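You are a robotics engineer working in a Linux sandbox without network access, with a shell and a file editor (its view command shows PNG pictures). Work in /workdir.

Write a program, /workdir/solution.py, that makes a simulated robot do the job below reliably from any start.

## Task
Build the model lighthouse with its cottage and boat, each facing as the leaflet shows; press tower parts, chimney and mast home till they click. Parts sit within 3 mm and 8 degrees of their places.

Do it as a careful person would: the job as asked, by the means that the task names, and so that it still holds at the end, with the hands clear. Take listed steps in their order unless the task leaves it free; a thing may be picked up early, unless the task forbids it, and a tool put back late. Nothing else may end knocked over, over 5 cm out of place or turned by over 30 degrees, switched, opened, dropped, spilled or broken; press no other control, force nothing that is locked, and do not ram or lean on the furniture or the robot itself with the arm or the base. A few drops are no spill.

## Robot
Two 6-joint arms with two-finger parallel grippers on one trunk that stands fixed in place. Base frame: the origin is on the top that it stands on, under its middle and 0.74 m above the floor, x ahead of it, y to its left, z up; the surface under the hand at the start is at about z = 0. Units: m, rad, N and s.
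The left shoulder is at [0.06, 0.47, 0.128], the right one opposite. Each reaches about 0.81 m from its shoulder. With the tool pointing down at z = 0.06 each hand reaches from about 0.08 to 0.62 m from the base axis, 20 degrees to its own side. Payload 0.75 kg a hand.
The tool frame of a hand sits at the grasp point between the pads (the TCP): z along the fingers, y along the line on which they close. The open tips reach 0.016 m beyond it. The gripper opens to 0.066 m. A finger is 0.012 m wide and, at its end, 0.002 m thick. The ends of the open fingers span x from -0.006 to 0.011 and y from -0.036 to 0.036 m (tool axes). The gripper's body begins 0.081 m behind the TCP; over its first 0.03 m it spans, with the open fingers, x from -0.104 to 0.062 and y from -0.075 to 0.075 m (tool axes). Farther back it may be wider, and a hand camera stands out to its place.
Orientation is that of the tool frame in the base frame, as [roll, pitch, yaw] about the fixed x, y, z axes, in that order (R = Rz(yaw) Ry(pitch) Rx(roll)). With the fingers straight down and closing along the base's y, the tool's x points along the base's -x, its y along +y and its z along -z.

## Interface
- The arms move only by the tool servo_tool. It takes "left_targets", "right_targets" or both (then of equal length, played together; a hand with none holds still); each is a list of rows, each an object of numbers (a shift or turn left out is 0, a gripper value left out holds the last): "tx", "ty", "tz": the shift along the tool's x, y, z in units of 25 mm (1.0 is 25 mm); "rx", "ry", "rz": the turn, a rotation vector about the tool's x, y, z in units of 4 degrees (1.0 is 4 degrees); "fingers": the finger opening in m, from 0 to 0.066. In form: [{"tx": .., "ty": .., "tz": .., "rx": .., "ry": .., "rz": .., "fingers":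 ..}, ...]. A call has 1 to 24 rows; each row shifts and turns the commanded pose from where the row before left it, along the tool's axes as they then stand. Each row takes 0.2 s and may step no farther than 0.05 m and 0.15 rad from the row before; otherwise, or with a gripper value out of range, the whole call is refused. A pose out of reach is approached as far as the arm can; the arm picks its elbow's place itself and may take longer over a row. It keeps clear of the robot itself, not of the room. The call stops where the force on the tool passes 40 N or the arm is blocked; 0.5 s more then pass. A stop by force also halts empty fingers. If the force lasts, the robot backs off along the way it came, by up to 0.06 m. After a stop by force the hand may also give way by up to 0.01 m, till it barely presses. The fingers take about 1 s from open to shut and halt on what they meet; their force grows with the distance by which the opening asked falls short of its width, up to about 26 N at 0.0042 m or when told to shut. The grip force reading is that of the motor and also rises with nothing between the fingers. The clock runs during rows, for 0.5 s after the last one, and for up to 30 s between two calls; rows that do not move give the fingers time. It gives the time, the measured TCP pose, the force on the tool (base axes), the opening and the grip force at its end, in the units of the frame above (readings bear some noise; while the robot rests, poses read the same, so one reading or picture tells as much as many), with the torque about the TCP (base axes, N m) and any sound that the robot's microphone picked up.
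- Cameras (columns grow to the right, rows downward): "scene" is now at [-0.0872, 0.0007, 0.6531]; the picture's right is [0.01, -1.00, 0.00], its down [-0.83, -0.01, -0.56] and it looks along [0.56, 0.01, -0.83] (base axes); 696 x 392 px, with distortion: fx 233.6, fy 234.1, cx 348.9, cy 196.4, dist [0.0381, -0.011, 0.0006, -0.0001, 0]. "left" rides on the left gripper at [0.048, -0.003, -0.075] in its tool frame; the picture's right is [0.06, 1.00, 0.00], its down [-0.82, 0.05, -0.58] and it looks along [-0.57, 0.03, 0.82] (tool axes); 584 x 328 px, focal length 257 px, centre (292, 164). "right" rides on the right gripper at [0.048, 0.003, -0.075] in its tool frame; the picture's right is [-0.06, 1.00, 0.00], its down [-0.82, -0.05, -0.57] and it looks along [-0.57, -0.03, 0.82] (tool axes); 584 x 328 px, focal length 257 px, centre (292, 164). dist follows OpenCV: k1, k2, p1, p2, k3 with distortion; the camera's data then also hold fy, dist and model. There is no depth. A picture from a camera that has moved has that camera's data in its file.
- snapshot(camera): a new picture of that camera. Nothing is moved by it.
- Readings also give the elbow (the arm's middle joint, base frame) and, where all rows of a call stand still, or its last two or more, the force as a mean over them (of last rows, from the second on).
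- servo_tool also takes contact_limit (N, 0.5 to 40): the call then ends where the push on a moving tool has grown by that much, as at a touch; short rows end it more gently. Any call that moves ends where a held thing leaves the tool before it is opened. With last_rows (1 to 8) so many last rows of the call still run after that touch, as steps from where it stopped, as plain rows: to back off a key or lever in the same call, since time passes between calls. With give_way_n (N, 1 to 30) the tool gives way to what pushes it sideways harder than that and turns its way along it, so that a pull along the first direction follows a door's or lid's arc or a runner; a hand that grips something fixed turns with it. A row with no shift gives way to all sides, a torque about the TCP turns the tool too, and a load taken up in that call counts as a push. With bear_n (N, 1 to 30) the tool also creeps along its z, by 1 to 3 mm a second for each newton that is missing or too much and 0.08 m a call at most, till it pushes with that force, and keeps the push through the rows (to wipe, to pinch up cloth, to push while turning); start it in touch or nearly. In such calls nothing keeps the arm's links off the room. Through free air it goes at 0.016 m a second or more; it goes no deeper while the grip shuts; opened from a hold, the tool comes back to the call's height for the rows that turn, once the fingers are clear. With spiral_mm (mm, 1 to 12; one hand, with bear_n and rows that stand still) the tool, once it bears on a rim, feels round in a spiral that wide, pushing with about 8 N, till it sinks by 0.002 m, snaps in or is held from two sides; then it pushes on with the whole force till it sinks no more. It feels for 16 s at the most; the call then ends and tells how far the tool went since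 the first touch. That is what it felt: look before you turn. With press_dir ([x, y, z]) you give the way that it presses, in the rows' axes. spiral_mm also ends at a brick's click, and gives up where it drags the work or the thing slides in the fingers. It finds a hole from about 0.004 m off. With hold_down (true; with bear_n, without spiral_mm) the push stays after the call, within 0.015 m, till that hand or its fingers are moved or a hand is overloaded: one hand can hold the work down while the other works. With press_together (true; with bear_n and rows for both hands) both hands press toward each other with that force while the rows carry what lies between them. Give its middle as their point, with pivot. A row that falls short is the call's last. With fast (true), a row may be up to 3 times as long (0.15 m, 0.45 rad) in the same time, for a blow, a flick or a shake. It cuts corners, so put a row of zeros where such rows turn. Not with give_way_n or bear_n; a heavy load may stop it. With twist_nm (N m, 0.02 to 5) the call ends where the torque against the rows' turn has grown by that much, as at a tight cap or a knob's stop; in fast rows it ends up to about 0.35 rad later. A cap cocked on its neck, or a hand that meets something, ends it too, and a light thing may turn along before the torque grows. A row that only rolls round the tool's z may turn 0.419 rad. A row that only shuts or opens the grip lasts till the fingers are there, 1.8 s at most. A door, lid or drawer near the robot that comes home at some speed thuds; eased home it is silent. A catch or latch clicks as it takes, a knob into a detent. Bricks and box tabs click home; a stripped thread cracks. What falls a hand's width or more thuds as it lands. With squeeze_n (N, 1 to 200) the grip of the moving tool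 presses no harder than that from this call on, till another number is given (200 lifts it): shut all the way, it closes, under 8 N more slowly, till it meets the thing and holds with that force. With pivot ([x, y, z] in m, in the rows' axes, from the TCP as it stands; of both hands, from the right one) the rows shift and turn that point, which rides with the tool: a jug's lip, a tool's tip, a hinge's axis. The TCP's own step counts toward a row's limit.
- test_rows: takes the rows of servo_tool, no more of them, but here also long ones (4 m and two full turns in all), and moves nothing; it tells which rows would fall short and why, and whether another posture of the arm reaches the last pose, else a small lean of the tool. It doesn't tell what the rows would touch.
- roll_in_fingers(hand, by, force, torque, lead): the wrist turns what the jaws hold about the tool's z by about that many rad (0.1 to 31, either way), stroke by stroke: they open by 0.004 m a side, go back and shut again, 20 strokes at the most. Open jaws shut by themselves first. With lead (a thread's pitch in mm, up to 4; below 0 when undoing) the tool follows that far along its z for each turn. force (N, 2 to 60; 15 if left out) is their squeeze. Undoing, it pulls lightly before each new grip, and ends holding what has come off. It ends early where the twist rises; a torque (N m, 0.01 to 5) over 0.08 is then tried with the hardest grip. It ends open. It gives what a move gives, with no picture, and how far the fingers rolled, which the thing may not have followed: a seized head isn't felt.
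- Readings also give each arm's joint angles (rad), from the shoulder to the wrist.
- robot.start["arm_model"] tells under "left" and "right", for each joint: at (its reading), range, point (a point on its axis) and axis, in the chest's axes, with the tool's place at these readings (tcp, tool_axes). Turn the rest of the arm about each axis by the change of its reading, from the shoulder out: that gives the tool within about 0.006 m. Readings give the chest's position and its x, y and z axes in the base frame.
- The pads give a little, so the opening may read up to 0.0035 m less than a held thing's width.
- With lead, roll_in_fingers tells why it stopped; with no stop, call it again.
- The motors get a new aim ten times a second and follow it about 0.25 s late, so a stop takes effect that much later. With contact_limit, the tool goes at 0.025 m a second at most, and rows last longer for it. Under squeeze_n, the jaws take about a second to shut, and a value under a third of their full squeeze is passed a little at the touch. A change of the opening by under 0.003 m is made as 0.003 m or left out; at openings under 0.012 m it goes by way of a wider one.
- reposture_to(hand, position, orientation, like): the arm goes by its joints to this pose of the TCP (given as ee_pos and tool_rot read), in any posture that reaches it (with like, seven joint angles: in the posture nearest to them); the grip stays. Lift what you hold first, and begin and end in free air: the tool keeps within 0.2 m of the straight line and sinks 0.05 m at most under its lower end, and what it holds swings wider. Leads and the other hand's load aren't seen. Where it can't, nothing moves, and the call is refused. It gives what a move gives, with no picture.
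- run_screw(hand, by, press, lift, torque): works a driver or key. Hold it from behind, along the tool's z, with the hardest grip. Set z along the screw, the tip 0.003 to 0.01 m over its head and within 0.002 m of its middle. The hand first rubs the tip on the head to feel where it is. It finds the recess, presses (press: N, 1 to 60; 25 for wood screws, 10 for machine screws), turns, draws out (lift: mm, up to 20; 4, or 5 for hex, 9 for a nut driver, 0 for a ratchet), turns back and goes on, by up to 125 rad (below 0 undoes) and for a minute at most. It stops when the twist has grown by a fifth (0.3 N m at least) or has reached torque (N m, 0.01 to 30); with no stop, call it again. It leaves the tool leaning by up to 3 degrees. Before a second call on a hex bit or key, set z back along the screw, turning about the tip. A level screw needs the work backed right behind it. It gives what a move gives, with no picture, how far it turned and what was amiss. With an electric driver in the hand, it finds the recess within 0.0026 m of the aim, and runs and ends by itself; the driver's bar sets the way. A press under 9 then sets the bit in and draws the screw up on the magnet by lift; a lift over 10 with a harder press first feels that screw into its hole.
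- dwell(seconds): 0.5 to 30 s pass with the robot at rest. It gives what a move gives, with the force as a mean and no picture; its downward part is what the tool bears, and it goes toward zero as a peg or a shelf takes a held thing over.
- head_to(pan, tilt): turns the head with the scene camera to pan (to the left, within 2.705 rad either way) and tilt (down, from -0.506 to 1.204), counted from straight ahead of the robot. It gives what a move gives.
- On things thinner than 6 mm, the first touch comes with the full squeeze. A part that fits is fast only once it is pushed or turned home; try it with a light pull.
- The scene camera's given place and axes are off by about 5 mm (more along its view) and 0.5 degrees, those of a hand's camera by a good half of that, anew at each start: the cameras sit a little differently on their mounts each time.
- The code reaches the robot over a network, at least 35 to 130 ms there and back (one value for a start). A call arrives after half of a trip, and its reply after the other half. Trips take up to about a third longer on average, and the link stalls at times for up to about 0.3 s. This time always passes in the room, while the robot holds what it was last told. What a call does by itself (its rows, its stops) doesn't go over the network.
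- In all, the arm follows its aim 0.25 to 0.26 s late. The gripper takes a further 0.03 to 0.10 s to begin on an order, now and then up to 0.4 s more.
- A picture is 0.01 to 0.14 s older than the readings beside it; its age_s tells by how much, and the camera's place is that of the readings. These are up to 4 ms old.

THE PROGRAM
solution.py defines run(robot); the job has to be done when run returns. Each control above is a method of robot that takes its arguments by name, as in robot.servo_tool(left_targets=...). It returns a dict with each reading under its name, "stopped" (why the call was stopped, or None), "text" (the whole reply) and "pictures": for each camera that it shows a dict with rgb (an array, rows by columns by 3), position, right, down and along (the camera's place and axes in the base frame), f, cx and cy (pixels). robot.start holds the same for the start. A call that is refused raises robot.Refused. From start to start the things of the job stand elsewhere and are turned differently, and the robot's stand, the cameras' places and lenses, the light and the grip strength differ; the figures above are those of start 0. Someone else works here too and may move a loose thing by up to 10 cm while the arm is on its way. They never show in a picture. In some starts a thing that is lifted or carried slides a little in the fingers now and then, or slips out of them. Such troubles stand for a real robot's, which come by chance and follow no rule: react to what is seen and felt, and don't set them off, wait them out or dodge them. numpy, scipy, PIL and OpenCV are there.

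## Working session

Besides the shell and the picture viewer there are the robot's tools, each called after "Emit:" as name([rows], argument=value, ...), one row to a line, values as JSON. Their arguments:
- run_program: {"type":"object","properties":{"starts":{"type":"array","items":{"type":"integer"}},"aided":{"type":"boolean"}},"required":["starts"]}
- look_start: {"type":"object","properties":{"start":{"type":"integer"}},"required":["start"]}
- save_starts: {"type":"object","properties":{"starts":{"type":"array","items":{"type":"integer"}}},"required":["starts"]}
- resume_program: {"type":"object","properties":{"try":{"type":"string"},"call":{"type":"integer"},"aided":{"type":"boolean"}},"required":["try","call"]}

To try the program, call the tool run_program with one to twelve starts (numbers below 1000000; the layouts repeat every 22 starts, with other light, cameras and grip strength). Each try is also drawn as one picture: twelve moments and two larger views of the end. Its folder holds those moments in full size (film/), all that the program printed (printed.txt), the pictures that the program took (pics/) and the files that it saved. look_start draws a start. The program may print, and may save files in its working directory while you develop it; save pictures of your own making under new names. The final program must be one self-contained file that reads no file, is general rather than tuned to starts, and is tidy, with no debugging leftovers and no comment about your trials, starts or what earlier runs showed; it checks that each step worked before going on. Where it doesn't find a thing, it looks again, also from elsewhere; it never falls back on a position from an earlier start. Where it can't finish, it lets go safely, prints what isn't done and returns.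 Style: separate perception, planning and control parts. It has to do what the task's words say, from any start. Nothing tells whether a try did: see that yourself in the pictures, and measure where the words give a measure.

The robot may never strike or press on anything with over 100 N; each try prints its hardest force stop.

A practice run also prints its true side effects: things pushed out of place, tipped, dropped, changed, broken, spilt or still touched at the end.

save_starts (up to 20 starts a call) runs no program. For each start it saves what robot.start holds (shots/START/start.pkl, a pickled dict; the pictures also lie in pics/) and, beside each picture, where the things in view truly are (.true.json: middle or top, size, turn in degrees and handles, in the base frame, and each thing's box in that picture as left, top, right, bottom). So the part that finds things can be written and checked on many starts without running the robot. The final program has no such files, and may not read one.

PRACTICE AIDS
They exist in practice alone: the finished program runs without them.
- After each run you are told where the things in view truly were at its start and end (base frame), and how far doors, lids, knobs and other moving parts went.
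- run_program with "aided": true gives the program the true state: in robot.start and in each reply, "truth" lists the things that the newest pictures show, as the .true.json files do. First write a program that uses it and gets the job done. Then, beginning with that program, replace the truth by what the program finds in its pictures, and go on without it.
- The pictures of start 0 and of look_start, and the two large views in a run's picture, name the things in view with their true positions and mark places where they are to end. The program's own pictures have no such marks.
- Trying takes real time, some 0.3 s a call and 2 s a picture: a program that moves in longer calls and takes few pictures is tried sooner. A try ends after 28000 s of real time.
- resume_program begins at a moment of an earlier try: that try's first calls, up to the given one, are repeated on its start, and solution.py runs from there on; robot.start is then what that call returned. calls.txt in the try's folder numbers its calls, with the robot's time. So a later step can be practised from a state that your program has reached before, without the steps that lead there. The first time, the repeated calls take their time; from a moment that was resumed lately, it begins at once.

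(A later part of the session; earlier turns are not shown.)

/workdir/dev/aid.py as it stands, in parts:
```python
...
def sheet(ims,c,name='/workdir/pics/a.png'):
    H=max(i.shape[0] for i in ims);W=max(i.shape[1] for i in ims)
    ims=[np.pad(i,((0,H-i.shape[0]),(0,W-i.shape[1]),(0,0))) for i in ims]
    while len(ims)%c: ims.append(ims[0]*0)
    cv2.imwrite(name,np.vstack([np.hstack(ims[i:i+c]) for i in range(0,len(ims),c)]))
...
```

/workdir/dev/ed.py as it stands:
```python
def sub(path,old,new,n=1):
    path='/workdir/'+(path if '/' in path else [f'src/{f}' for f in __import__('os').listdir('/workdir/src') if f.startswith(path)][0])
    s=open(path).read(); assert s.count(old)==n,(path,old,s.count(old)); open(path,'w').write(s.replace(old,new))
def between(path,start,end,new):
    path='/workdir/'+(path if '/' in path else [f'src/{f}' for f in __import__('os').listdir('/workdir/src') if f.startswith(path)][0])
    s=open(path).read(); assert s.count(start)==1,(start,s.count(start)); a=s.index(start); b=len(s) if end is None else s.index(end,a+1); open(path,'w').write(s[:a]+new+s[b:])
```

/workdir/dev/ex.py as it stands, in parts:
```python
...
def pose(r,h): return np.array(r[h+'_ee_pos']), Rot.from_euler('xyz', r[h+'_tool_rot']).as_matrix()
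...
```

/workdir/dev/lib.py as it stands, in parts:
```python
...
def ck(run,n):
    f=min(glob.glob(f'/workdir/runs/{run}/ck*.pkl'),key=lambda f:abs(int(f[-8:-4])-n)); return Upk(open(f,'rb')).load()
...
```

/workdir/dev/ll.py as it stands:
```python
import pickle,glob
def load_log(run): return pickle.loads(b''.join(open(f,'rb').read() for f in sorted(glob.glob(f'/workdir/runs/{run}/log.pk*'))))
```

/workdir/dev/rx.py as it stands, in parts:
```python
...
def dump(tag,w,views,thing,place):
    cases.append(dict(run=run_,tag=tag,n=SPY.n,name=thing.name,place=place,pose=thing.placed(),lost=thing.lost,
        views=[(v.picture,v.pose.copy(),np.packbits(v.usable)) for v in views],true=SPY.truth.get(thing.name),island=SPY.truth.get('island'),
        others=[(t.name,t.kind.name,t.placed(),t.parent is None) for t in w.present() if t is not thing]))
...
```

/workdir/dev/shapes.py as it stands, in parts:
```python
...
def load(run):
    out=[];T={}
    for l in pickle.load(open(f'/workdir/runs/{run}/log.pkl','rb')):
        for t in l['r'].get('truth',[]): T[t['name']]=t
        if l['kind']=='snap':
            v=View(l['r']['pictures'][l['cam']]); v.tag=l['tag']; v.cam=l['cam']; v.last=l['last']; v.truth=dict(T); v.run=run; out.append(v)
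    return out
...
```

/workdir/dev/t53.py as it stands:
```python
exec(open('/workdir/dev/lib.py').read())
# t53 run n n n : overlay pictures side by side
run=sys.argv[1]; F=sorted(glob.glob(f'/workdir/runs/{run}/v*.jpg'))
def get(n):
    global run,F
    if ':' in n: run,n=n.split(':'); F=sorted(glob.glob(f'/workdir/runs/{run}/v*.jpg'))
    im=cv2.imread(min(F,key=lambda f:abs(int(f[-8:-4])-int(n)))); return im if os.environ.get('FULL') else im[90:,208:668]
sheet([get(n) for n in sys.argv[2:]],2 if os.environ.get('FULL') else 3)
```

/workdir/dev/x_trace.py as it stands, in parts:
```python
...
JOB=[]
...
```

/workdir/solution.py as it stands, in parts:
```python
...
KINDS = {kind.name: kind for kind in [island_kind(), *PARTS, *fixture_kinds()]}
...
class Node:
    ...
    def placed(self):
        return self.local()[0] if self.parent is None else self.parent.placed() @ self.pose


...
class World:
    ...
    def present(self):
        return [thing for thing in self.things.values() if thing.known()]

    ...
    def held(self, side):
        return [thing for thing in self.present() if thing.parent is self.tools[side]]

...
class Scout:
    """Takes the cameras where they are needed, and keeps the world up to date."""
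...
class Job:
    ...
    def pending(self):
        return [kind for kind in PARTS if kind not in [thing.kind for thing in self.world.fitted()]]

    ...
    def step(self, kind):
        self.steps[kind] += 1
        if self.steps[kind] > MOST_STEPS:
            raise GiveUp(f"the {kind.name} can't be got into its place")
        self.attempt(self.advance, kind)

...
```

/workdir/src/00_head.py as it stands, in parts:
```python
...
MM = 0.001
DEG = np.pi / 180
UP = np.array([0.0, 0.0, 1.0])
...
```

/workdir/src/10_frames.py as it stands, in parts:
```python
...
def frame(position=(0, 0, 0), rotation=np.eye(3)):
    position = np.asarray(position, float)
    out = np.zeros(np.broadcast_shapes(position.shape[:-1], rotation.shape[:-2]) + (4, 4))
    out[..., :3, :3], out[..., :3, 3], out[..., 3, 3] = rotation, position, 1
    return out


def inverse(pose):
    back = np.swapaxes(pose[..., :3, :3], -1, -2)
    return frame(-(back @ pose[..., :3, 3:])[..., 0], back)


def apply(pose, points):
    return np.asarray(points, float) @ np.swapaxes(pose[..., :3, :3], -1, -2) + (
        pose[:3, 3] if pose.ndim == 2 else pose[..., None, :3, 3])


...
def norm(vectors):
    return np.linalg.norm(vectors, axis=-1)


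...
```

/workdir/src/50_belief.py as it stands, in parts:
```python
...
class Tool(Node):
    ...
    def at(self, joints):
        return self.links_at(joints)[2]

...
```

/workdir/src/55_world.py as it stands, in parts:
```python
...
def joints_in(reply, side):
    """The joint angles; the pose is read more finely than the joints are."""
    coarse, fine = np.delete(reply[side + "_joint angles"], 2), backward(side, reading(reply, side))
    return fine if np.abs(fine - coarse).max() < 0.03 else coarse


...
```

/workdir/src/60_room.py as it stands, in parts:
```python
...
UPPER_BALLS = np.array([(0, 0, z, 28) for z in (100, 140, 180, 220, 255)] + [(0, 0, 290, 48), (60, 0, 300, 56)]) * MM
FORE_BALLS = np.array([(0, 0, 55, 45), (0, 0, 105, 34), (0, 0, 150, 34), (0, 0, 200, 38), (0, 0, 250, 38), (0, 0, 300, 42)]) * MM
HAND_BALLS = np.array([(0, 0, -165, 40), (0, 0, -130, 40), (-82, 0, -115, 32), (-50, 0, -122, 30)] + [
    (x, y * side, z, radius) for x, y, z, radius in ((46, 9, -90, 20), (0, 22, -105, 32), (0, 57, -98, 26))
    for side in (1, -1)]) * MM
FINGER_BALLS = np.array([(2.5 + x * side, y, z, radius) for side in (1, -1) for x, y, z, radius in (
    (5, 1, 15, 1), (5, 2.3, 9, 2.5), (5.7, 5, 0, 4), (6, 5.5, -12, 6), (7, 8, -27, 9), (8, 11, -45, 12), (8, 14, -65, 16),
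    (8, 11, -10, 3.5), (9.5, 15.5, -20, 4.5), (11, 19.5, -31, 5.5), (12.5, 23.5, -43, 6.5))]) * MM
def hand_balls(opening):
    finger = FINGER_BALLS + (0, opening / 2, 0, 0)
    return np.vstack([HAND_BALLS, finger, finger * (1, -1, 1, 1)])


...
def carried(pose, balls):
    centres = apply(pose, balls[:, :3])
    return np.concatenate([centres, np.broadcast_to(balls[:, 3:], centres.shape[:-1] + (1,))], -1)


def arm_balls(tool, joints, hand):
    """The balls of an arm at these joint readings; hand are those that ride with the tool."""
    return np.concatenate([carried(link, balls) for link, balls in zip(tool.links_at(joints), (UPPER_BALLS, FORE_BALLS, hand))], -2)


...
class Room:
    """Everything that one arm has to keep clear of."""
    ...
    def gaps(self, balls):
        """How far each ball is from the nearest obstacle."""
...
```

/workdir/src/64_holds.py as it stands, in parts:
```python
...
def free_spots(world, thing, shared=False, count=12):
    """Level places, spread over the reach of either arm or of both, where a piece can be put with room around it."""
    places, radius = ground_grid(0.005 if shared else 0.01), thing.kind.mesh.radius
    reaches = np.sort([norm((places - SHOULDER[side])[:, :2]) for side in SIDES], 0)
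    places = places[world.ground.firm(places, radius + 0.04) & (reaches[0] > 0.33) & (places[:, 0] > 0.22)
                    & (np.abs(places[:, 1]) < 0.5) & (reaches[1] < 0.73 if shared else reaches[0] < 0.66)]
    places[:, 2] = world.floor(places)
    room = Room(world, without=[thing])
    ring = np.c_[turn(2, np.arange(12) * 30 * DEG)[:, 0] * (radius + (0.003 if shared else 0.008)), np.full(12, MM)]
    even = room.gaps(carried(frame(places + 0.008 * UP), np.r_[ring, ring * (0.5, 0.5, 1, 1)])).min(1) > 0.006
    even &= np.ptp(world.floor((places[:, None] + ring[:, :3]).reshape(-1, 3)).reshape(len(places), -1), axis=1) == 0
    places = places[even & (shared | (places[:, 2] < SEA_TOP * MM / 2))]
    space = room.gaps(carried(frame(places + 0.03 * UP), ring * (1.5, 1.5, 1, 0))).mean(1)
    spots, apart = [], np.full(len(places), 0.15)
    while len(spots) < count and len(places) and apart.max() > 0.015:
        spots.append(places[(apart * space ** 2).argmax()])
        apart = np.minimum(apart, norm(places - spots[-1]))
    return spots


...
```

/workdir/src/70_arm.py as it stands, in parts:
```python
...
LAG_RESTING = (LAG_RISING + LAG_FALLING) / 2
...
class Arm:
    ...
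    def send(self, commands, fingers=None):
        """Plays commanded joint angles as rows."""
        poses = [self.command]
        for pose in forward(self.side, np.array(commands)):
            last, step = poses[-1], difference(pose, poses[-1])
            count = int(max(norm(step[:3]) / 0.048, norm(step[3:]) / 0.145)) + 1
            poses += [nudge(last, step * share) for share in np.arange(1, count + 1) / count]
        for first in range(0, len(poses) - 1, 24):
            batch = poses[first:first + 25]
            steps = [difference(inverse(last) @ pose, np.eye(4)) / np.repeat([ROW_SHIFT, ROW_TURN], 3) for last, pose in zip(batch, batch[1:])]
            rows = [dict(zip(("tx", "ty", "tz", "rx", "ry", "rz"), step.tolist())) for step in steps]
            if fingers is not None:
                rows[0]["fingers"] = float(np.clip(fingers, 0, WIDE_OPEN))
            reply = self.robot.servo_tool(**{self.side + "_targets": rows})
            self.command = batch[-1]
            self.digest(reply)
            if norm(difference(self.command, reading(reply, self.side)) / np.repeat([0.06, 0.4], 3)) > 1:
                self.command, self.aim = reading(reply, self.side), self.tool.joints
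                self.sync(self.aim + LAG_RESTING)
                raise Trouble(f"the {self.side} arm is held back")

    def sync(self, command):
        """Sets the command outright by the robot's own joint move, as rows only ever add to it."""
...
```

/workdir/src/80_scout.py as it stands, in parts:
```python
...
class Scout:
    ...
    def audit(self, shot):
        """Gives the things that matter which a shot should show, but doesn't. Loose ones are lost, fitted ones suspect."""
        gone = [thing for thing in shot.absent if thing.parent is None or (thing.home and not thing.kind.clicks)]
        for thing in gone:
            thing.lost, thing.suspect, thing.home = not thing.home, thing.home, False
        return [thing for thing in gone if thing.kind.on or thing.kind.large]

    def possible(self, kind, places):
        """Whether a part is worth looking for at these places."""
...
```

View /workdir/pics/a.png

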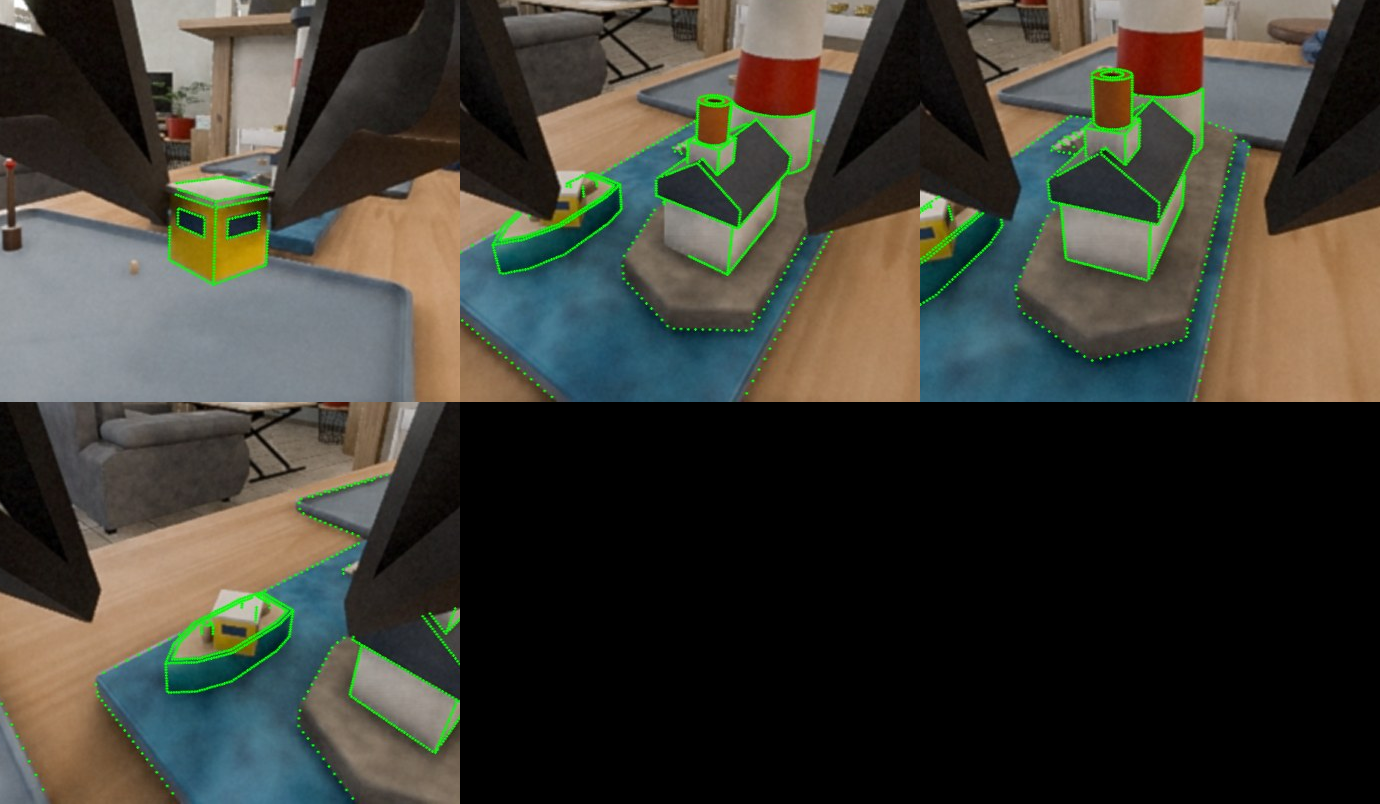

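```bash
cd /workdir && sed -n '1140,1162p' runs/042_start75/log.txt | cut -c1-130; echo; sed -n '1402,1424p' runs/042_start75/log.txt | cut -c1-110; echo; sed -n '1547,1556p' runs/042_start70/log.txt | cut -c1-110; echo; grep -B9 "TROUBLE.*gallery" runs/042_start74/log.txt | cut -c1-130; grep "pick gallery" runs/042_start74/log.txt
```

```text
    1143 creep e[0.4 0.8 -0.7] lag 2 -34 -14 1 1 0 F 5 -7 -4 op 44.9 
    1144 creep e[0.5 1.3 -3.6] lag 3 -37 -20 1 9 0 F 1 -0 -8 op 44.9 
== 1145 examine wheelhouse [ 0.362 -0.026  0.01 ]
    1146 grip e[1.1 2.4 -3.7] lag -2 -39 -6 3 -5 0 F 2 -4 -5 op 65.8 
    1148 travel e[1.4 0.4 -2.6] lag 1 -33 -6 1 5 0 F 10 -11 -3 op 65.8 
  look 1149 l islan 0.85 foot 0.83 st 0.94 
  recognised 0.67 True
  examined True 
== 1149 pick wheelhouse right exact w26 lean 35 at [ 0.363 -0.032  0.028] q [ 0.78  0.57  1.55  0.76  0.84 -1.55]
    1152 travel e[-3.5 1.5 3.2] lag -4 -16 -5 2 6 0 F 10 -1 6 op 65.8 
    1153 grip e[-4.1 -1.9 2.9] lag 0 -18 -2 -2 0 1 F 6 0 2 op 43.0 
    1156 travel e[-0.4 1.9 2.0] lag 0 -3 -14 5 1 -2 F -4 -5 3 op 43.0 
  look 1157 r islan 0.75 foot 0.97 wrr 0.93 wheel 0.89 
    1158 creep e[1.5 1.0 2.7] lag 2 -4 -6 2 -5 0 F -2 -3 4 op 43.0 
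    1159 creep e[2.3 1.3 2.7] lag 3 -4 -2 3 -2 1 F 1 2 5 op 43.0 
  look 1160 r islan 0.80 foot 0.86 wheel 0.89 
    1161 creep e[1.0 -0.3 0.1] lag 5 -3 -9 -4 1 11 F 1 -0 4 op 43.0 
    1162 creep e[-1.5 -0.8 0.5] lag 3 -1 -7 3 -9 -1 F -6 -8 5 op 43.0 
    1163 creep e[2.3 0.1 6.8] lag 7 9 -5 2 -6 14 F -10 -12 12 op 43.0 
  look 1164 r islan 0.33 wheel 0.90 
TROUBLE 1165 something is in the way of the right hand
== 1165 back off
    1166 cmd e[-0.7 -0.9 -4.7] lag 0 -27 -6 4 0 -10 F 3 3 -3 op 43.0 

TROUBLE 1408 stopped in row 2 (right hand): the force on the tool passed its limit at 40 N (the readings are f
  pressed [-0.197 -0.064  2.844]
    1409 cmd e[1.3 1.2 5.8] lag 0 -17 6 -2 -2 0 F 3 2 -1 op 11.4  rel[1.2 1.2 8.7] tilt 1.0
    1410 grip e[0.8 1.1 2.2] lag 0 -20 0 -3 1 1 F 20 16 -0 op 17.4 
    1411 creep e[0.2 0.5 2.4] lag 0 -14 -6 -5 4 1 F -5 -4 -4 op 17.4 
    1412 creep e[1.0 0.3 10.2] lag 0 4 -1 -2 0 0 F -16 -13 -1 op 17.4 
    1413 creep e[0.9 -0.3 1.0] lag 0 9 -21 2 17 -3 F 6 4 2 op 17.4 
TROUBLE 1414 something is in the way of the right hand
== 1414 back off
    1415 cmd e[0.2 0.2 -1.3] lag 0 -14 -21 -1 12 0 F 9 7 -3 op 17.4 
    1416 grip e[0.8 1.4 12.0] lag 0 -14 18 -4 -12 0 F 9 7 1 op 28.3 
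== 1417 inspect mast
    1418 grip e[1.8 0.1 8.1] lag 0 -33 26 -4 -15 0 F 14 11 0 op 66.0 
    1420 travel e[1.0 -0.4 3.5] lag 0 -21 -11 -1 4 0 F 13 7 1 op 66.0 
  look 1421 r islan 0.82 boat 0.75 wheel 0.91 roof 0.83 chimn 0.89 
    1423 travel e[-3.8 -2.0 2.8] lag 1 -16 -5 -7 5 5 F 8 -0 6 op 66.0 
    1425 travel e[-0.3 -1.6 -1.8] lag 1 -12 -11 4 -4 -4 F -11 6 -2 op 66.0 
  look 1426 l islan 0.81 boat 0.75 mast 0.68 wheel 0.79 cotta 0.88 roof 0.72 st 0.86 
  examined True [0.5 -0.1 1.6 | -0.0 -0.1 0.0]
== 1426 press again mast
== 1426 pick mast right top w6 lean 40 at [ 0.604 -0.042  0.069] q [ 0.64  0.87  0.9   0.14  0.68 -0.2 ]
    1428 travel e[-4.6 0.8 2.8] lag 0 -16 -5 -7 1 8 F 9 0 7 op 66.0 
    1429 grip e[-4.3 -2.8 2.5] lag 2 -17 -4 -4 0 4 F 6 1 3 op 21.7 

  pressed [-0.597 -0.886 -0.145]
    1569 lift e[1.2 1.6 11.0] lag 1 -21 -6 0 -3 0 F 1 1 -6 op 5.2  rel[0.7 0.8 10.9]
    1570 grip e[1.5 1.7 12.6] lag 2 -19 -3 -1 -5 0 F 6 5 -2 op 11.2  rel[1.1 0.9 12.6]
    1571 creep e[0.5 2.2 6.7] lag 0 8 -11 -1 6 0 F -5 -5 -1 op 11.2  rel[0.1 1.4 12.5]
    1572 creep e[-0.9 0.8 3.7] lag -1 9 -10 0 0 0 F -12 -11 -2 op 11.2  rel[-1.5 -0.1 15.4]
    1573 creep e[-0.6 1.0 0.2] lag -3 10 -15 0 8 0 F -12 -11 -3 op 11.2  rel[-1.2 0.2 17.7]
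    1574 creep e[-0.2 -0.1 -0.1] lag -2 8 -12 -1 4 2 F -11 -11 -2 op 11.2  rel[-0.8 -1.0 23.3]
== 1575 inspect mast
    1576 grip e[0.0 -0.7 6.4] lag -1 7 -15 -1 7 0 F -6 -6 -1 op 66.0 
    1578 travel e[1.4 1.0 1.5] lag -1 -6 2 2 -3 -1 F 1 1 4 op 66.0 

    604 creep e[2.0 -0.4 0.0] lag -1 -30 7 3 -9 -1 F 12 8 5 op 65.4 
    605 creep e[1.2 -0.8 -5.0] lag -1 -33 0 10 -7 -9 F 15 13 5 op 65.4 
    606 creep e[0.6 0.6 -5.6] lag 0 -37 -5 0 1 0 F 16 14 3 op 65.4 
  look 607 r nwr 0.51 galle 0.15 
    608 creep e[-0.3 0.1 -2.7] lag 0 -36 -6 -4 -1 2 F 18 13 4 op 65.4 
    609 creep e[-0.4 -0.1 -2.5] lag 0 -36 -9 -8 -1 5 F 11 8 -1 op 65.4 
    610 creep e[-0.1 -0.9 -2.5] lag 1 -36 -12 -6 -2 9 F 8 6 -2 op 65.4 
    611 creep e[-0.3 -0.8 -1.7] lag 1 -36 -12 -6 -5 12 F 3 2 -5 op 65.4 
    612 grip e[0.8 -1.8 -1.0] lag 2 -36 -12 2 -3 0 F 10 7 -1 op 0.0 
TROUBLE 612 the fingers don't get hold of the gallery
== 511 pick gallery right exact w54 lean 50 at [ 0.423 -0.428  0.027] q [-0.19  0.59  1.67  0.62  1.57 -2.53]
== 589 pick gallery right exact w54 lean 52 at [ 0.568 -0.055  0.243] q [0.69 0.53 1.02 0.   0.71 0.08]
== 638 pick gallery right exact w54 lean 45 at [ 0.446 -0.176  0.023] q [ 0.93  0.81  1.22 -0.72  1.53  2.15]
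== 697 pick gallery right top w13 lean -50 at [ 0.567 -0.058  0.242] q [0.62 0.56 0.95 0.31 0.82 2.69]
```

```bash
cd /workdir && awk '/== 5[0-9][0-9] fit gallery/{f=1} /look 607/{f=0} f' runs/042_start74/log.txt | grep -v "creep\|travel" | cut -c1-140 | tail -42; cat dev/lib.py | head -30; cd dev; export OMP_NUM_THREADS=1 OPENBLAS_NUM_THREADS=1; python3 t53.py 042_start74 566 583 589 595 602 607
```

```text
== 540 fit gallery right exact w54 lean 50 at [ 0.571 -0.052  0.226] q [ 0.67  0.57  0.99  0.08  0.74 -0.14]
  look 543 r galle 0.72 nwr 0.53 
  look 548 r galle 0.70 nwr 0.75 
  look 552 r galle 0.68 nwr 0.82 
    553 lower0 e[0.5 0.5 -4.4] lag 4 -3 -9 -1 10 1 F 1 1 6 op 52.8  rel[1.6 0.6 10.2] tilt 0.3
    554 lower0 e[-0.2 -0.1 -0.1] lag 3 -3 -4 0 3 -1 F -12 -10 -2 op 52.8  rel[1.3 0.5 10.0] tilt 0.5
    555 lower3 e[-0.1 0.2 0.0] lag 4 3 -4 -5 2 7 F -4 -4 7 op 52.8  rel[1.2 0.7 10.0] tilt 0.5
    556 lower6 e[0.7 0.1 -1.0] lag 3 4 4 0 3 -3 F -7 -8 5 op 53.0  rel[1.8 0.8 9.0] tilt 0.6
    557 lower3 e[0.5 0.9 -0.2] lag 3 -2 10 0 -6 -1 F -0 -2 6 op 52.8  rel[2.3 1.6 8.8] tilt 0.7
    558 lower6 e[0.5 0.9 -5.0] lag 2 3 9 0 5 -6 F -2 -3 8 op 52.6  rel[2.7 2.5 3.7] tilt 0.9
  look 559 r galle 0.45 
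    560 lift e[-0.7 -0.6 -0.3] lag 1 -34 4 3 -3 0 F 11 8 1 op 52.6  rel[0.8 1.0 -0.5] tilt 10.7
    561 lift e[0.0 -0.1 -0.0] lag 1 -36 4 4 -3 0 F 8 6 -0 op 52.6  rel[0.8 1.0 -0.5] tilt 10.7
    562 lift e[-0.9 -0.4 0.3] lag 1 -41 3 6 -8 -2 F 13 11 1 op 52.6  rel[-0.1 0.5 -0.2] tilt 11.0
    563 lift e[0.1 0.4 0.1] lag 1 -42 2 1 -4 0 F 14 12 2 op 52.6  rel[-0.0 1.0 -0.1] tilt 10.8
  !! 564  pop
    564 lift e[-0.4 -0.6 3.2] lag 1 -43 1 3 -5 -2 F 18 13 4 op 52.6  rel[-0.3 0.4 3.1] tilt 10.6
    565 cmd e[-0.6 0.1 0.9] lag 0 -17 -5 0 -1 -1 F -5 -4 -2 op 52.6  rel[-1.0 0.5 4.0] tilt 10.6
  look 568 r galle 0.51 nwr 0.85 
  look 572 r galle 0.46 nwr 0.85 
    573 lower0 e[0.4 -2.2 -7.0] lag -1 -5 -5 4 0 -5 F -0 -0 4 op 52.5  rel[0.4 -1.7 11.4] tilt 0.9
    574 lower0 e[0.4 0.4 -4.9] lag 0 -8 -6 3 -2 -4 F -5 -4 1 op 52.5  rel[0.6 -1.4 6.5] tilt 1.3
  look 575 r galle 0.43 
  !! 576  thud
    576 grip e[-0.3 0.5 -5.6] lag 0 -9 -4 2 -9 -2 F -6 -4 -2 op 62.6 
== 581 inspect gallery
  look 584 r nwr 0.74 nrr 0.96 wwr 0.92 
  look 589 l nwr 0.81 nrr 0.92 
  examined True [-3.6 -1.3 16.2 | 2.3 5.3 -0.0]
== 589 pick gallery right exact w54 lean 52 at [ 0.568 -0.055  0.243] q [0.69 0.53 1.02 0.   0.71 0.08]
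    592 grip e[-3.8 -1.8 3.5] lag -3 -20 1 1 -2 1 F 1 0 -0 op 65.4 
  look 595 r galle 0.05 
  look 598 r galle 0.06! 
  look 602 r nwr 0.67 galle 0.11! 
"""loads src/*.py for offline work"""
import sys,glob,pickle,json,time,os
for _f in sorted(glob.glob('/workdir/src/*.py')): exec(compile(open(_f).read(),_f,'exec'))
exec(compile(open('/workdir/dev/aid.py').read(),'/workdir/dev/aid.py','exec'))
class Upk(pickle.Unpickler):
    def persistent_load(s,p):
        a,b=p.split(':'); return KINDS[b] if a=='kind' else None if a=='robot' else globals()[b]
def ck(run,n):
    f=min(glob.glob(f'/workdir/runs/{run}/ck*.pkl'),key=lambda f:abs(int(f[-8:-4])-n)); return Upk(open(f,'rb')).load()
def lean_of(T): return np.degrees(np.arctan2(-T[...,2,0],-T[...,2,2]))
def describe(st):
    out=''
    for ph in range(2):
        for side in SIDES:
            c=st.costs[side]; ok=np.isfinite(c)
            if ok.any(): i=c.argmin(); out+=' %s %s n%d best %.0f lean %d az %d%s;'%('chk' if ph else 'ik',side[0],ok.sum(),c[i],lean_of(st.tools[i]),np.degrees(heading(st.tools[i]))+180,'' if st.holds[st.hold[i]].exact else ' pinch')
        if not ph: st.check()
    return out
def plot(w,spots=(),name='/workdir/pics/a.png',s=700):
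    g=w.ground; X,Y=np.mgrid[0.9:0.0:-1/s,0.75:-0.75:-1/s]; P=np.c_[X.ravel(),Y.ravel(),0*X.ravel()]
    im=np.where(g.firm(P,0)[:,None],np.where((g.room[g.cells(P)]==0)[:,None],(200,120,120),(200,220,240)),(90,90,90)).reshape(*X.shape,3).astype('u1')
    px=lambda p:np.c_[(0.75-p[:,1])*s,(0.9-p[:,0])*s].astype('i4')
    for t in w.present(): cv2.polylines(im,[cv2.convexHull(px(apply(t.placed(),t.kind.mesh.hull)))],True,(0,0,0),1)
    for sh in SHOULDER.values():
        for r in(.65,.72): cv2.circle(im,tuple(px(sh[None])[0].tolist()),int(r*s),(0,160,0),1)
    for i,p in enumerate(spots): c=tuple(px(p[None])[0].tolist()); cv2.circle(im,c,3,(0,0,255),-1); cv2.putText(im,str(i),c,0,.4,(0,0,255),1)
    return im
```

View /workdir/pics/a.png

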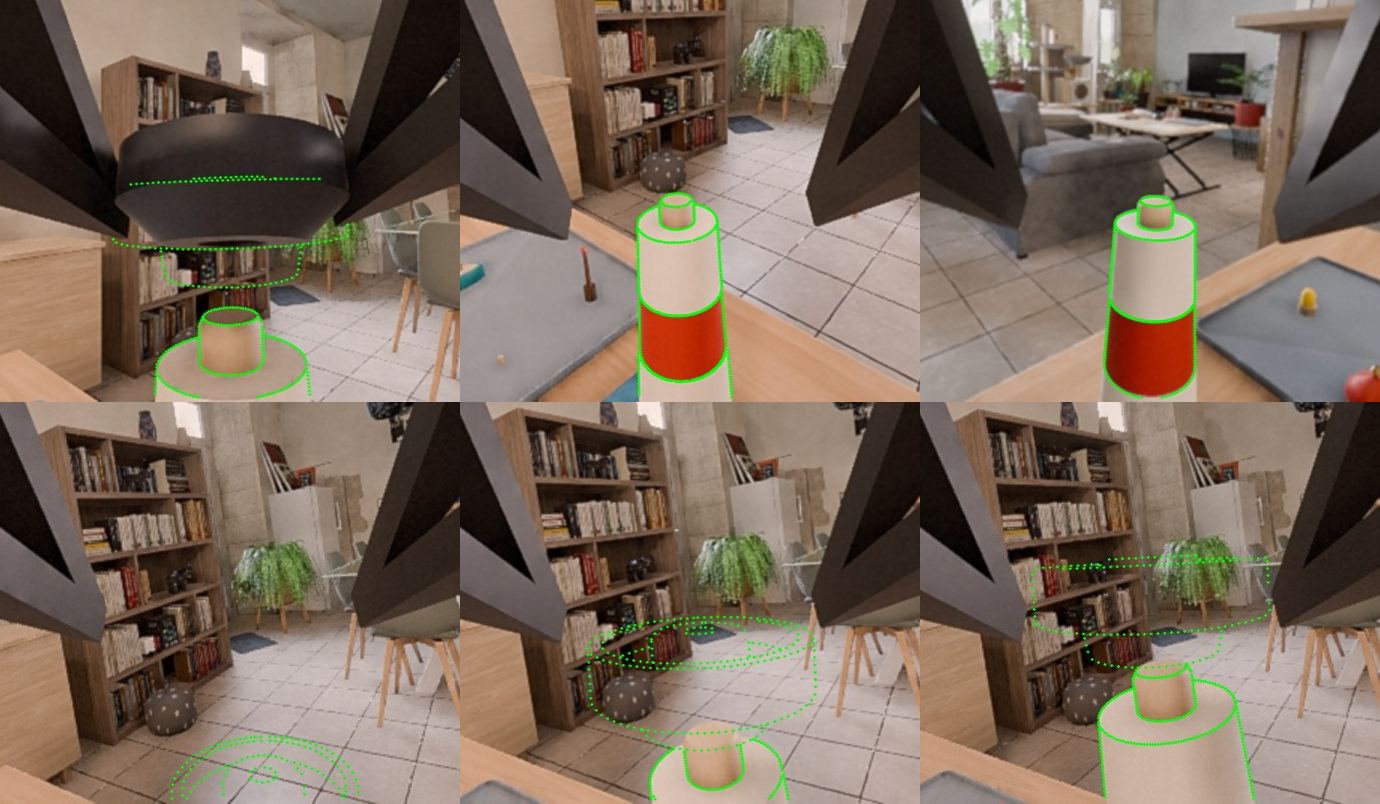

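```bash
cd /workdir && cat dev/t65.py; grep -n "^GOOD_FIT\|^def \|^class " src/40_vision.py; awk '/^def colour_match/{f=1} /^def register/{f=1} /^def [a-z_]*\(/{if($0!~/colour_match|register/)f=0} /^class|^@/{f=0} f' src/40_vision.py; awk '/^class Thing/{f=1} /^class Tool/{f=0} f' src/50_belief.py | head -30; awk '/def attach/{f=1} /def measure|def absorb/{f=0} f' src/50_belief.py | head -16
```

```text
"""replays logged replies from a checkpoint through the present code till the calls differ. t65 run ck ncalls"""
import sys,os,glob
os.makedirs('/tmp/rp',exist_ok=True); os.chdir('/tmp/rp'); [os.remove(f) for f in glob.glob('*.jpg')]
for _f in sorted(glob.glob('/workdir/src/*.py')): exec(compile(open(_f).read(),_f,'exec'))
from ll import load_log
run_,c,cnt=sys.argv[1],int(sys.argv[2]),int(sys.argv[3]); ST,LL=load_log(run_); LL=[l for l in LL if l[2] is not None]
RESUME=(run_,c); CAP=c+cnt
def FIX(job):
    if not hasattr(job.world,'casts'):
        C=job.world.casts={s:[] for s in SIDES}
        for n,k,r in LL[:c]:
            if n=='snapshot' and k['camera'] in C and len(C[k['camera']])<25: View(r['pictures'][k['camera']],C[k['camera']]).tones()
    for t in job.world.things.values(): t.__dict__.setdefault('clarity',1.)
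exec(open('/workdir/dev/x_trace.py').read()); KEEP=False
class Fake:
    start=ST; i=c
    class Refused(Exception): pass
    def __getattr__(s,name):
        def call(**k):
            if LL[s.i][0]!=name or (name=='snapshot' and k!=LL[s.i][1]): raise SystemError('diverged at %d'%s.i)
            s.i+=1; return LL[s.i-1][2]
        return call
Job.wind_up=lambda s:0
exec(os.environ.get('X',''))
import contextlib
with contextlib.redirect_stdout(io.StringIO()): run(Fake())
print(''.join(l[:150].rstrip()+'\n' for l in open('log.txt') if l.split() and (l.split()[0] in('look','==','examined','sits','TROUBLE','recognised') or 'Error' in l.split()[0])))
6:GOOD_FIT, POOR_FIT = 0.4, 0.25    # so much of a body's edges is found where it should be
12:class View:
201:def likelihood(tones, material):
208:def in_workspace(points):
212:def ground_grid(step):
217:def repeats(pixels, normals, gap):
225:def contrast(change, colour):
232:class Outline:
241:class Fit:
248:def interior(view, bodies, count=300):
259:def colour_match(view, bodies):
265:def refine(view, bodies, expected, prior, reaches=(5, 3.5, 2.5, 2)):
289:def slide(view, pose, outline, prior, span):
309:def register(view, bodies, prior, outline):
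def colour_match(view, bodies):
    pixels, paint, _ = interior(view, bodies)
    index = np.clip(np.rint(pixels), 0, view.size - 1).astype(int)
    return view.likeness()[paint, index[:, 1], index[:, 0]].astype(float).sum() / (len(paint) + 1)


def register(view, bodies, prior, outline):
    """Fits the first body, searching as widely as the prior asks."""
    mesh, expected = bodies[0]
    matrix = view.sensitivity(expected, outline)
    doubt = np.sqrt(np.percentile((matrix @ prior * matrix).sum(1), 90))
    if doubt < 1.8:
        return refine(view, bodies, expected, prior)
    moves = np.array([view.sensitivity(expected, outline, axis) for axis in np.eye(2)])
    root = np.linalg.cholesky(prior)
    _, sizes, modes = np.linalg.svd((moves - moves.mean(1, keepdims=True)).reshape(-1, 6) @ root, full_matrices=False)
    counts = np.minimum(np.rint(sizes[:2] / np.sqrt(len(matrix)) / 1.5), 4).astype(int)
    trials = []
    for a in np.linspace(-2, 2, 2 * counts[0] + 1) * (counts[0] > 0):
        for b in np.linspace(-2, 2, 2 * counts[1] + 1) * (counts[1] > 0):
            if a * a + b * b < 6:
                pose = nudge(expected, root @ (a * modes[0] + b * modes[1]))
                trials.append(slide(view, pose, outline, prior, int(min(3.5 * doubt + 2, 70))))
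    trials.sort(key=lambda trial: -trial[0])
    fits = [refine(view, [(mesh, pose)] + list(bodies[1:]), expected, prior) for _, pose in trials[:3] + [(0, expected)]]
    return max(filter(None, fits), key=lambda fit: fit.quality - 0.01 * surprise(difference(fit.pose, expected), prior), default=None)
class Thing(Node):
    def __init__(self, belief, name, kind, pose, covariance):
        super().__init__(belief, pose, covariance)
        self.name, self.kind = name, kind
        self.lost = False        # it isn't where it was
        self.examined = False    # how it lies has been seen from close by
        self.faced = False       # it stood upright then, and it was clear which way it faces
        self.suspect = False     # it was left at its place, but not as it should be
        self.home = False        # it has been seen to sit in its place
        self.clarity = 1.0       # the quality of its last good fit
        self.faintest = POOR_FIT / (1 + kind.mesh.clear)    # a fit that is worse than this means that it isn't there

    def known(self):
        return not self.lost and (not isinstance(self.parent, Thing) or self.parent.known())

    def middle(self):
        return apply(self.placed(), self.kind.mesh.middle)

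    def upright(self):
        return self.placed()[2, 2] > 0.97


    def attach(self, node, parent, noise):
        """Hangs a node on another parent where it stands, adding noise given in the base frame."""
        pose, matrix = self.relative(node, parent)
        above = np.eye(4) if parent is None else self.locate(parent)[0]
        back = np.kron(np.eye(2), above[:3, :3].T)
        change = np.eye(len(self.covariance))
        change[node.slots] = back @ matrix
        self.covariance = change @ self.covariance @ change.T
        self.covariance[node.slots, node.slots] += back @ noise @ back.T
        node.parent, node.pose = parent, inverse(above) @ pose


class Node:
    """A rigid frame with a pose in its parent's frame, or in the base frame."""

    def __init__(self, belief, pose, covariance, parent=None):
```

```bash
cd /workdir/dev && sed -n 12,62p ../src/40_vision.py && cat > t91.py <<'E'
"""replays a whole run, step by step from its checkpoints, and dumps every look at a held piece. t91.py run"""
import sys,os,glob
run_=sys.argv[1]; os.makedirs('/tmp/rp_'+run_,exist_ok=True); os.chdir('/tmp/rp_'+run_)
exec(compile(open(f'/workdir/runs/{run_}/solution.py').read().split('CAP=3000')[0],'sol','exec'))
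exec(open('/workdir/dev/aid.py').read())
import pickle,contextlib,io
sys.path.append('/workdir/dev')
from ll import load_log
ST,LL=load_log(run_); LL=[l for l in LL if l[2] is not None]
class Fake:
    start=ST; i=0
    class Refused(Exception): pass
    def __getattr__(s,name):
        def call(**k):
            if s.i>=len(LL) or LL[s.i][0]!=name or (name=='snapshot' and k!=LL[s.i][1]): raise SystemError('diverged at %d'%s.i)
            s.i+=1; return LL[s.i-1][2]
        return call
R=Fake()
class Upk(pickle.Unpickler):
    def persistent_load(s,p):
        a,b=p.split(':'); return KINDS[b] if a=='kind' else R if a=='robot' else globals()[b]
OUT=[]; _look=Scout.look
def look(s,arm,things,shifted=()):
    w=s.world; held=w.held(arm.side); casts=list(w.casts[arm.side]); before=held and held[0].pose.copy()
    shot=_look(s,arm,things,shifted)
    if held:
        t=held[0]
        OUT.append(dict(run=run_,n=R.i,ck=CK,name=t.name,picture=LL[R.i-1][2]['pictures'][arm.side],casts=casts,cam=shot.view.pose.copy(),usable=np.packbits(shot.view.usable),
            tool=arm.tool.placed(),before=before,after=t.pose.copy(),others=[(o.kind.name,o.placed()) for o in w.present() if o is not t],contact=JOB.handler.move.hold.contact,
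            exact=JOB.handler.move.hold.exact,quality=shot.qualities.get(t.name),opening=w.openings[arm.side]))
    return shot
Scout.look=look
for f in sorted(glob.glob(f'/workdir/runs/{run_}/ck*.pkl')):
    CK=R.i=int(f[-8:-4]); JOB=Upk(open(f,'rb')).load(); k=JOB.pending()[0]; t=JOB.world.things.get(k.name)
    if t is not None and t.suspect: continue
    try:
        with contextlib.redirect_stdout(io.StringIO()): JOB.step(k)
    except SystemError as e: print(run_,CK,e)
os.makedirs('/workdir/held',exist_ok=True); pickle.dump(OUT,open(f'/workdir/held/{run_}.pkl','wb')); print(run_,len(OUT))
E
export OMP_NUM_THREADS=1 OPENBLAS_NUM_THREADS=1; (ls ../runs | grep ^042 | xargs -P2 -n1 python3 t91.py > /tmp/t91.log 2>&1 &) ; sleep 420; cat /tmp/t91.log
```

```text
class View:
    """One picture, with the pose of its camera and the bodies (mesh, pose) that are expected in it."""

    def __init__(self, picture, casts=None):
        self.casts = [] if casts is None else casts    # the colour casts found in this camera's pictures so far
        rgb = np.asarray(picture["rgb"])
        self.focal, self.centre = picture["f"], np.array([picture["cx"], picture["cy"]]) - 0.5
        if "dist" in picture:
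            lens = np.array([[self.focal, 0, self.centre[0]], [0, picture["fy"], self.centre[1]], [0, 0, 1]])
            ideal = lens.copy()
            ideal[1, 1] = self.focal
            rgb = cv2.undistort(rgb, lens, np.array(picture["dist"], float), None, ideal)
        self.image = cv2.GaussianBlur(rgb.astype("f4"), (0, 0), 0.6)
        self.size = np.array(rgb.shape[1::-1])
        axes = np.c_[picture["right"], picture["down"], picture["along"]]
        self.pose = frame(picture["position"], Rotation.from_matrix(axes).as_matrix())
        self.usable = np.pad(np.ones(self.size[::-1] - 6, bool), 3)
        self.maps = {}

    def project(self, seen):
        """Pixels of points in the camera's frame."""
        return seen[..., :2] / np.maximum(seen[..., 2:], 1e-4) * self.focal + self.centre

    def pixels(self, points):
        return self.project(apply(inverse(self.pose), points))

    def rays(self, pixels):
        return np.concatenate([(pixels - self.centre) / self.focal, np.ones_like(pixels[..., :1])], -1)

    def lookup(self, table, pixels):
        index = np.clip(np.rint(pixels), 0, self.size - 1).astype(int)
        return table[index[..., 1], index[..., 0]]

    def colours(self, pixels):
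        pixels = pixels.astype("f4")
        return cv2.remap(self.image, pixels[..., 0], pixels[..., 1], cv2.INTER_LINEAR, borderMode=cv2.BORDER_REPLICATE)

    def slopes(self):
        """For each of eight directions, how clear an edge runs across it at each pixel (0 to 1)."""
        if "slopes" not in self.maps:
            smooth = cv2.GaussianBlur(self.image, (0, 0), 0.8)
            across, down = (cv2.Sobel(smooth, -1, *order) / 8 for order in ((1, 0), (0, 1)))
            sizes = np.array([contrast(across * np.float32(np.cos(a)) + down * np.float32(np.sin(a)), smooth)
                              for a in np.arange(8) * np.pi / 8])
            clear = np.tanh(sizes / 0.07) * (sizes / (sizes.max(0) + 1e-6)) ** 3 * self.usable
            self.maps["slopes"] = np.moveaxis(clear, 0, -1).astype("f4")
        return self.maps["slopes"]

    def ground(self, pixels):
        """Where the rays of pixels meet the table's plane."""
        rays = self.rays(pixels) @ self.pose[:3, :3].T
Traceback (most recent call last):
  File "/workdir/dev/t91.py", line 37, in <module>
    with contextlib.redirect_stdout(io.StringIO()): JOB.step(k)
                                                    ~~~~~~~~^^^
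  File "sol", line 2773, in step
GiveUp: the narrow white ring can't be got into its place
042_start69 77
042_start71 97
042_start70 91
042_start74 105
```

```bash
cd /workdir/dev && export OMP_NUM_THREADS=1 OPENBLAS_NUM_THREADS=1 && sed -i 's/    except SystemError as e/    except (SystemError,GiveUp) as e/' t91.py && cat > t92.py <<'E'
"""smallest gaps of an arm at some calls. t92.py run ck side thing n..."""
exec(open('/workdir/dev/lib.py').read())
import ll
run,c,side,name=sys.argv[1:5]; J=ck(run,int(c)); w=J.world; ST,L=ll.load_log(run); L=[l for l in L if l[2] is not None]
names=['U%d'%i for i in range(len(UPPER_BALLS))]+['F%d'%i for i in range(len(FORE_BALLS))]+['H%d'%i for i in range(len(HAND_BALLS))]+['f%d'%i for i in range(2*len(FINGER_BALLS))]
for n in map(int,sys.argv[5:]):
    r=L[n-1][2]; B=arm_balls(w.tools[side],joints_in(r,side),hand_balls(r[side+'_opening'])); out=[]
    for t in w.present():
        if t.name==name: continue
        g=Room(w,without=[o for o in w.present() if o is not t]).gaps(B); g0=Room(w,without=w.present()).gaps(B); g=np.where(g<g0,g,1)
        if g.min()<.025: out.append((round(g.min()*1e3,1),t.name,names[g.argmin()]))
    print(n,np.round(r[side+'_contact_force']),np.round(r[side+'_wrist_torque'],2),*['%s %s %s;'%o for o in sorted(out)[:4]])
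E
python3 t92.py 042_start75 1145 right wheelhouse 1159 1161 1162 1163 1165; cat /tmp/t91.log | tail -8
```

```text
1159 [1. 2. 5.] [-0.18  0.11  0.19] 10.1 wide white ring f43; 10.2 narrow red ring H9; 13.4 wide red ring f42; 14.6 narrow white ring H9;
1161 [ 1. -0.  4.] [-0.18  0.17  0.21] 9.1 wide white ring H9; 10.1 narrow red ring H9; 10.8 wide red ring f43; 19.4 foot f30;
1162 [-6. -8.  5.] [ 0.15 -0.12 -0.16] 6.0 wide white ring H9; 8.0 narrow red ring H9; 11.9 wide red ring f43; 18.3 foot f31;
1163 [-10. -12.  12.] [ 0.63 -1.28 -0.76] 3.4 wide white ring H9; 5.4 narrow red ring H9; 8.9 wide red ring f43; 14.1 foot f31;
1165 [ -9. -13.  16.] [ 0.8  -1.59 -0.99] 2.7 wide white ring H9; 4.9 narrow red ring H9; 7.5 wide red ring f43; 12.2 foot f31;
    with contextlib.redirect_stdout(io.StringIO()): JOB.step(k)
                                                    ~~~~~~~~^^^
  File "sol", line 2773, in step
GiveUp: the narrow white ring can't be got into its place
042_start69 77
042_start71 97
042_start70 91
042_start74 105
```

```bash
cd /workdir/dev && export OMP_NUM_THREADS=1 OPENBLAS_NUM_THREADS=1 && python3 - <<'E'
exec(open('/workdir/dev/lib.py').read())
import ll
run='042_start75'; J=ck(run,1145); w=J.world; ST,L=ll.load_log(run); L=[l for l in L if l[2] is not None]
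for n in(1162,1165):
    r=L[n-1][2]; T=w.tools['right'].at(joints_in(r,'right')); I=inverse(T); c=w.things['foot'].placed()[:3,3]
    print(n,'F tool',I[:3,:3]@r['right_contact_force'],'tau',I[:3,:3]@r['right_wrist_torque'])
    F=np.array(r['right_contact_force'])-[1,0,4]; tau=np.array(r['right_wrist_torque'])
    best=[]
    for z in np.arange(.07,.25,.005):
        rad=np.interp(z,[.068,.204,.213,.225,.226,.26],[.0262,.0172,.027,.027,.0156,.0156])
        for a in np.arange(0,360,10)*DEG:
            p=np.r_[c[:2]+rad*np.array([np.cos(a),np.sin(a)]),z]
            if np.cos(a)*F[0]+np.sin(a)*F[1]>.6*norm(F[:2]): best.append((norm(np.cross(p-T[:3,3],F)-tau),z,apply(I,p)*1e3))
    for b in sorted(best,key=lambda b:b[0])[:4]: print('  %.2f z %.3f'%b[:2],b[2].round())
sheet([L[n-1][2]['pictures']['right']['rgb'][::-1,::-1,::-1] for n in (1160,1164)],2)
E
```

```text
1162 F tool [ 2.221  8.532 -7.534] tau [ 0.219 -0.113  0.042]
  0.24 z 0.070 [ -5. -63. -13.]
  0.25 z 0.075 [ -8. -64. -17.]
  0.27 z 0.080 [-11. -64. -21.]
  0.28 z 0.070 [ -2. -62. -15.]
1165 F tool [ -1.337  12.408 -19.607] tau [ 2.004 -0.304 -0.199]
  0.03 z 0.120 [-18. -66. -69.]
  0.07 z 0.120 [-15. -68. -71.]
  0.09 z 0.115 [-15. -65. -65.]
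  0.10 z 0.125 [-21. -66. -73.]
```

View /workdir/pics/a.png

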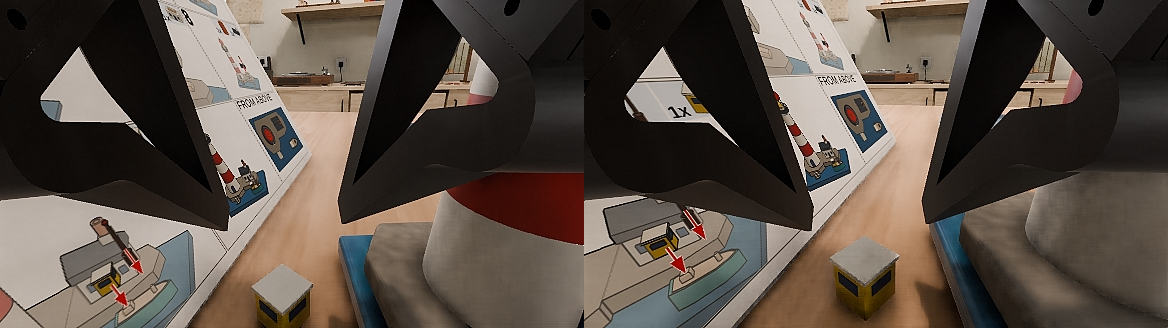

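```bash
cd /workdir && cp -r src dev/src_042 && cat > /tmp/e1.py <<'E'
from ed import *
sub('60','''    (x, y * side, z, radius) for x, y, z, radius in ((46, 9, -90, 20), (0, 22, -105, 32), (0, 57, -98, 26))
    for side in (1, -1)]) * MM''','''    (x, y * side, z, radius) for side in (1, -1)
    for x, y, z, radius in ((46, 9, -90, 20), (0, 22, -105, 32), (0, 57, -98, 26), (10, 69, -87, 8), (-10, 69, -87, 8))]) * MM''')
sub('64','''    even = room.gaps(carried(frame(places + 0.008 * UP), np.r_[ring, ring * (0.5, 0.5, 1, 1)])).min(1) > 0.006
''','''    disc = np.vstack([ring * (share, share, 1, 1) for share in (1, 0.7, 0.4, 0.15)])
    even = room.gaps(carried(frame(places + 0.008 * UP), disc)).min(1) > 0.006
''')
sub('80','''        gone = [thing for thing in shot.absent if thing.parent is None or (thing.home and not thing.kind.clicks)]
        for thing in gone:
            thing.lost, thing.suspect, thing.home = not thing.home, thing.home, False
        return [thing for thing in gone if thing.kind.on or thing.kind.large]
''','''        gone = [thing for thing in shot.absent
                if (thing.kind.on or thing.kind.large) and (thing.parent is None or (thing.home and not thing.kind.clicks))]
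        for thing in gone:
            thing.lost, thing.suspect, thing.home = not thing.home, thing.home, False
        return gone
''')
sub('70','''        """Plays commanded joint angles as rows."""
''','''        """Plays commanded joint angles as rows."""
        if self.reply.get("stopped"):
            self.sync(self.tool.joints + LAG_RESTING)
''')
E
PYTHONPATH=dev python3 /tmp/e1.py; grep -n "floor(" src/*.py | cut -c1-170; cat dev/x9.py; tail -8 /tmp/t91.log
```

```text
src/55_world.py:171:    def floor(self, points):
src/58_search.py:75:        places[:, 2] = world.floor(places)
src/58_search.py:156:    height = world.floor(middle[None])[0] - (kind.mesh.hull @ rotation[2]).min()
src/64_holds.py:188:    places[:, 2] = world.floor(places)
src/64_holds.py:193:    even &= np.ptp(world.floor((places[:, None] + ring[:, :3]).reshape(-1, 3)).reshape(len(places), -1), axis=1) == 0
src/80_scout.py:140:                world.put(thing.kind.stand, KINDS[thing.kind.stand], frame(place + UP * world.floor(place[None])), spread(MM, DEG), thing)
src/85_hands.py:186:            return shifted(pose, UP * (self.world.floor(target[None, :3, 3])[0] - lowest))
RESUME=('032_start8',1349); CAP=1600; CAP_S=1800
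def FIX(job):
    for t in job.world.things.values(): t.faced=False; t.faintest=POOR_FIT/(1+t.kind.mesh.clear)
    pend=job.pending
    job.__class__.pending=lambda s,f=job.__class__.pending:[k for k in f(s) if k.name=='chimney']
    Scout.review=lambda s:0
exec(open('/workdir/dev/x_trace.py').read())
    with contextlib.redirect_stdout(io.StringIO()): JOB.step(k)
                                                    ~~~~~~~~^^^
  File "sol", line 2773, in step
GiveUp: the narrow white ring can't be got into its place
042_start69 77
042_start71 97
042_start70 91
042_start74 105
```

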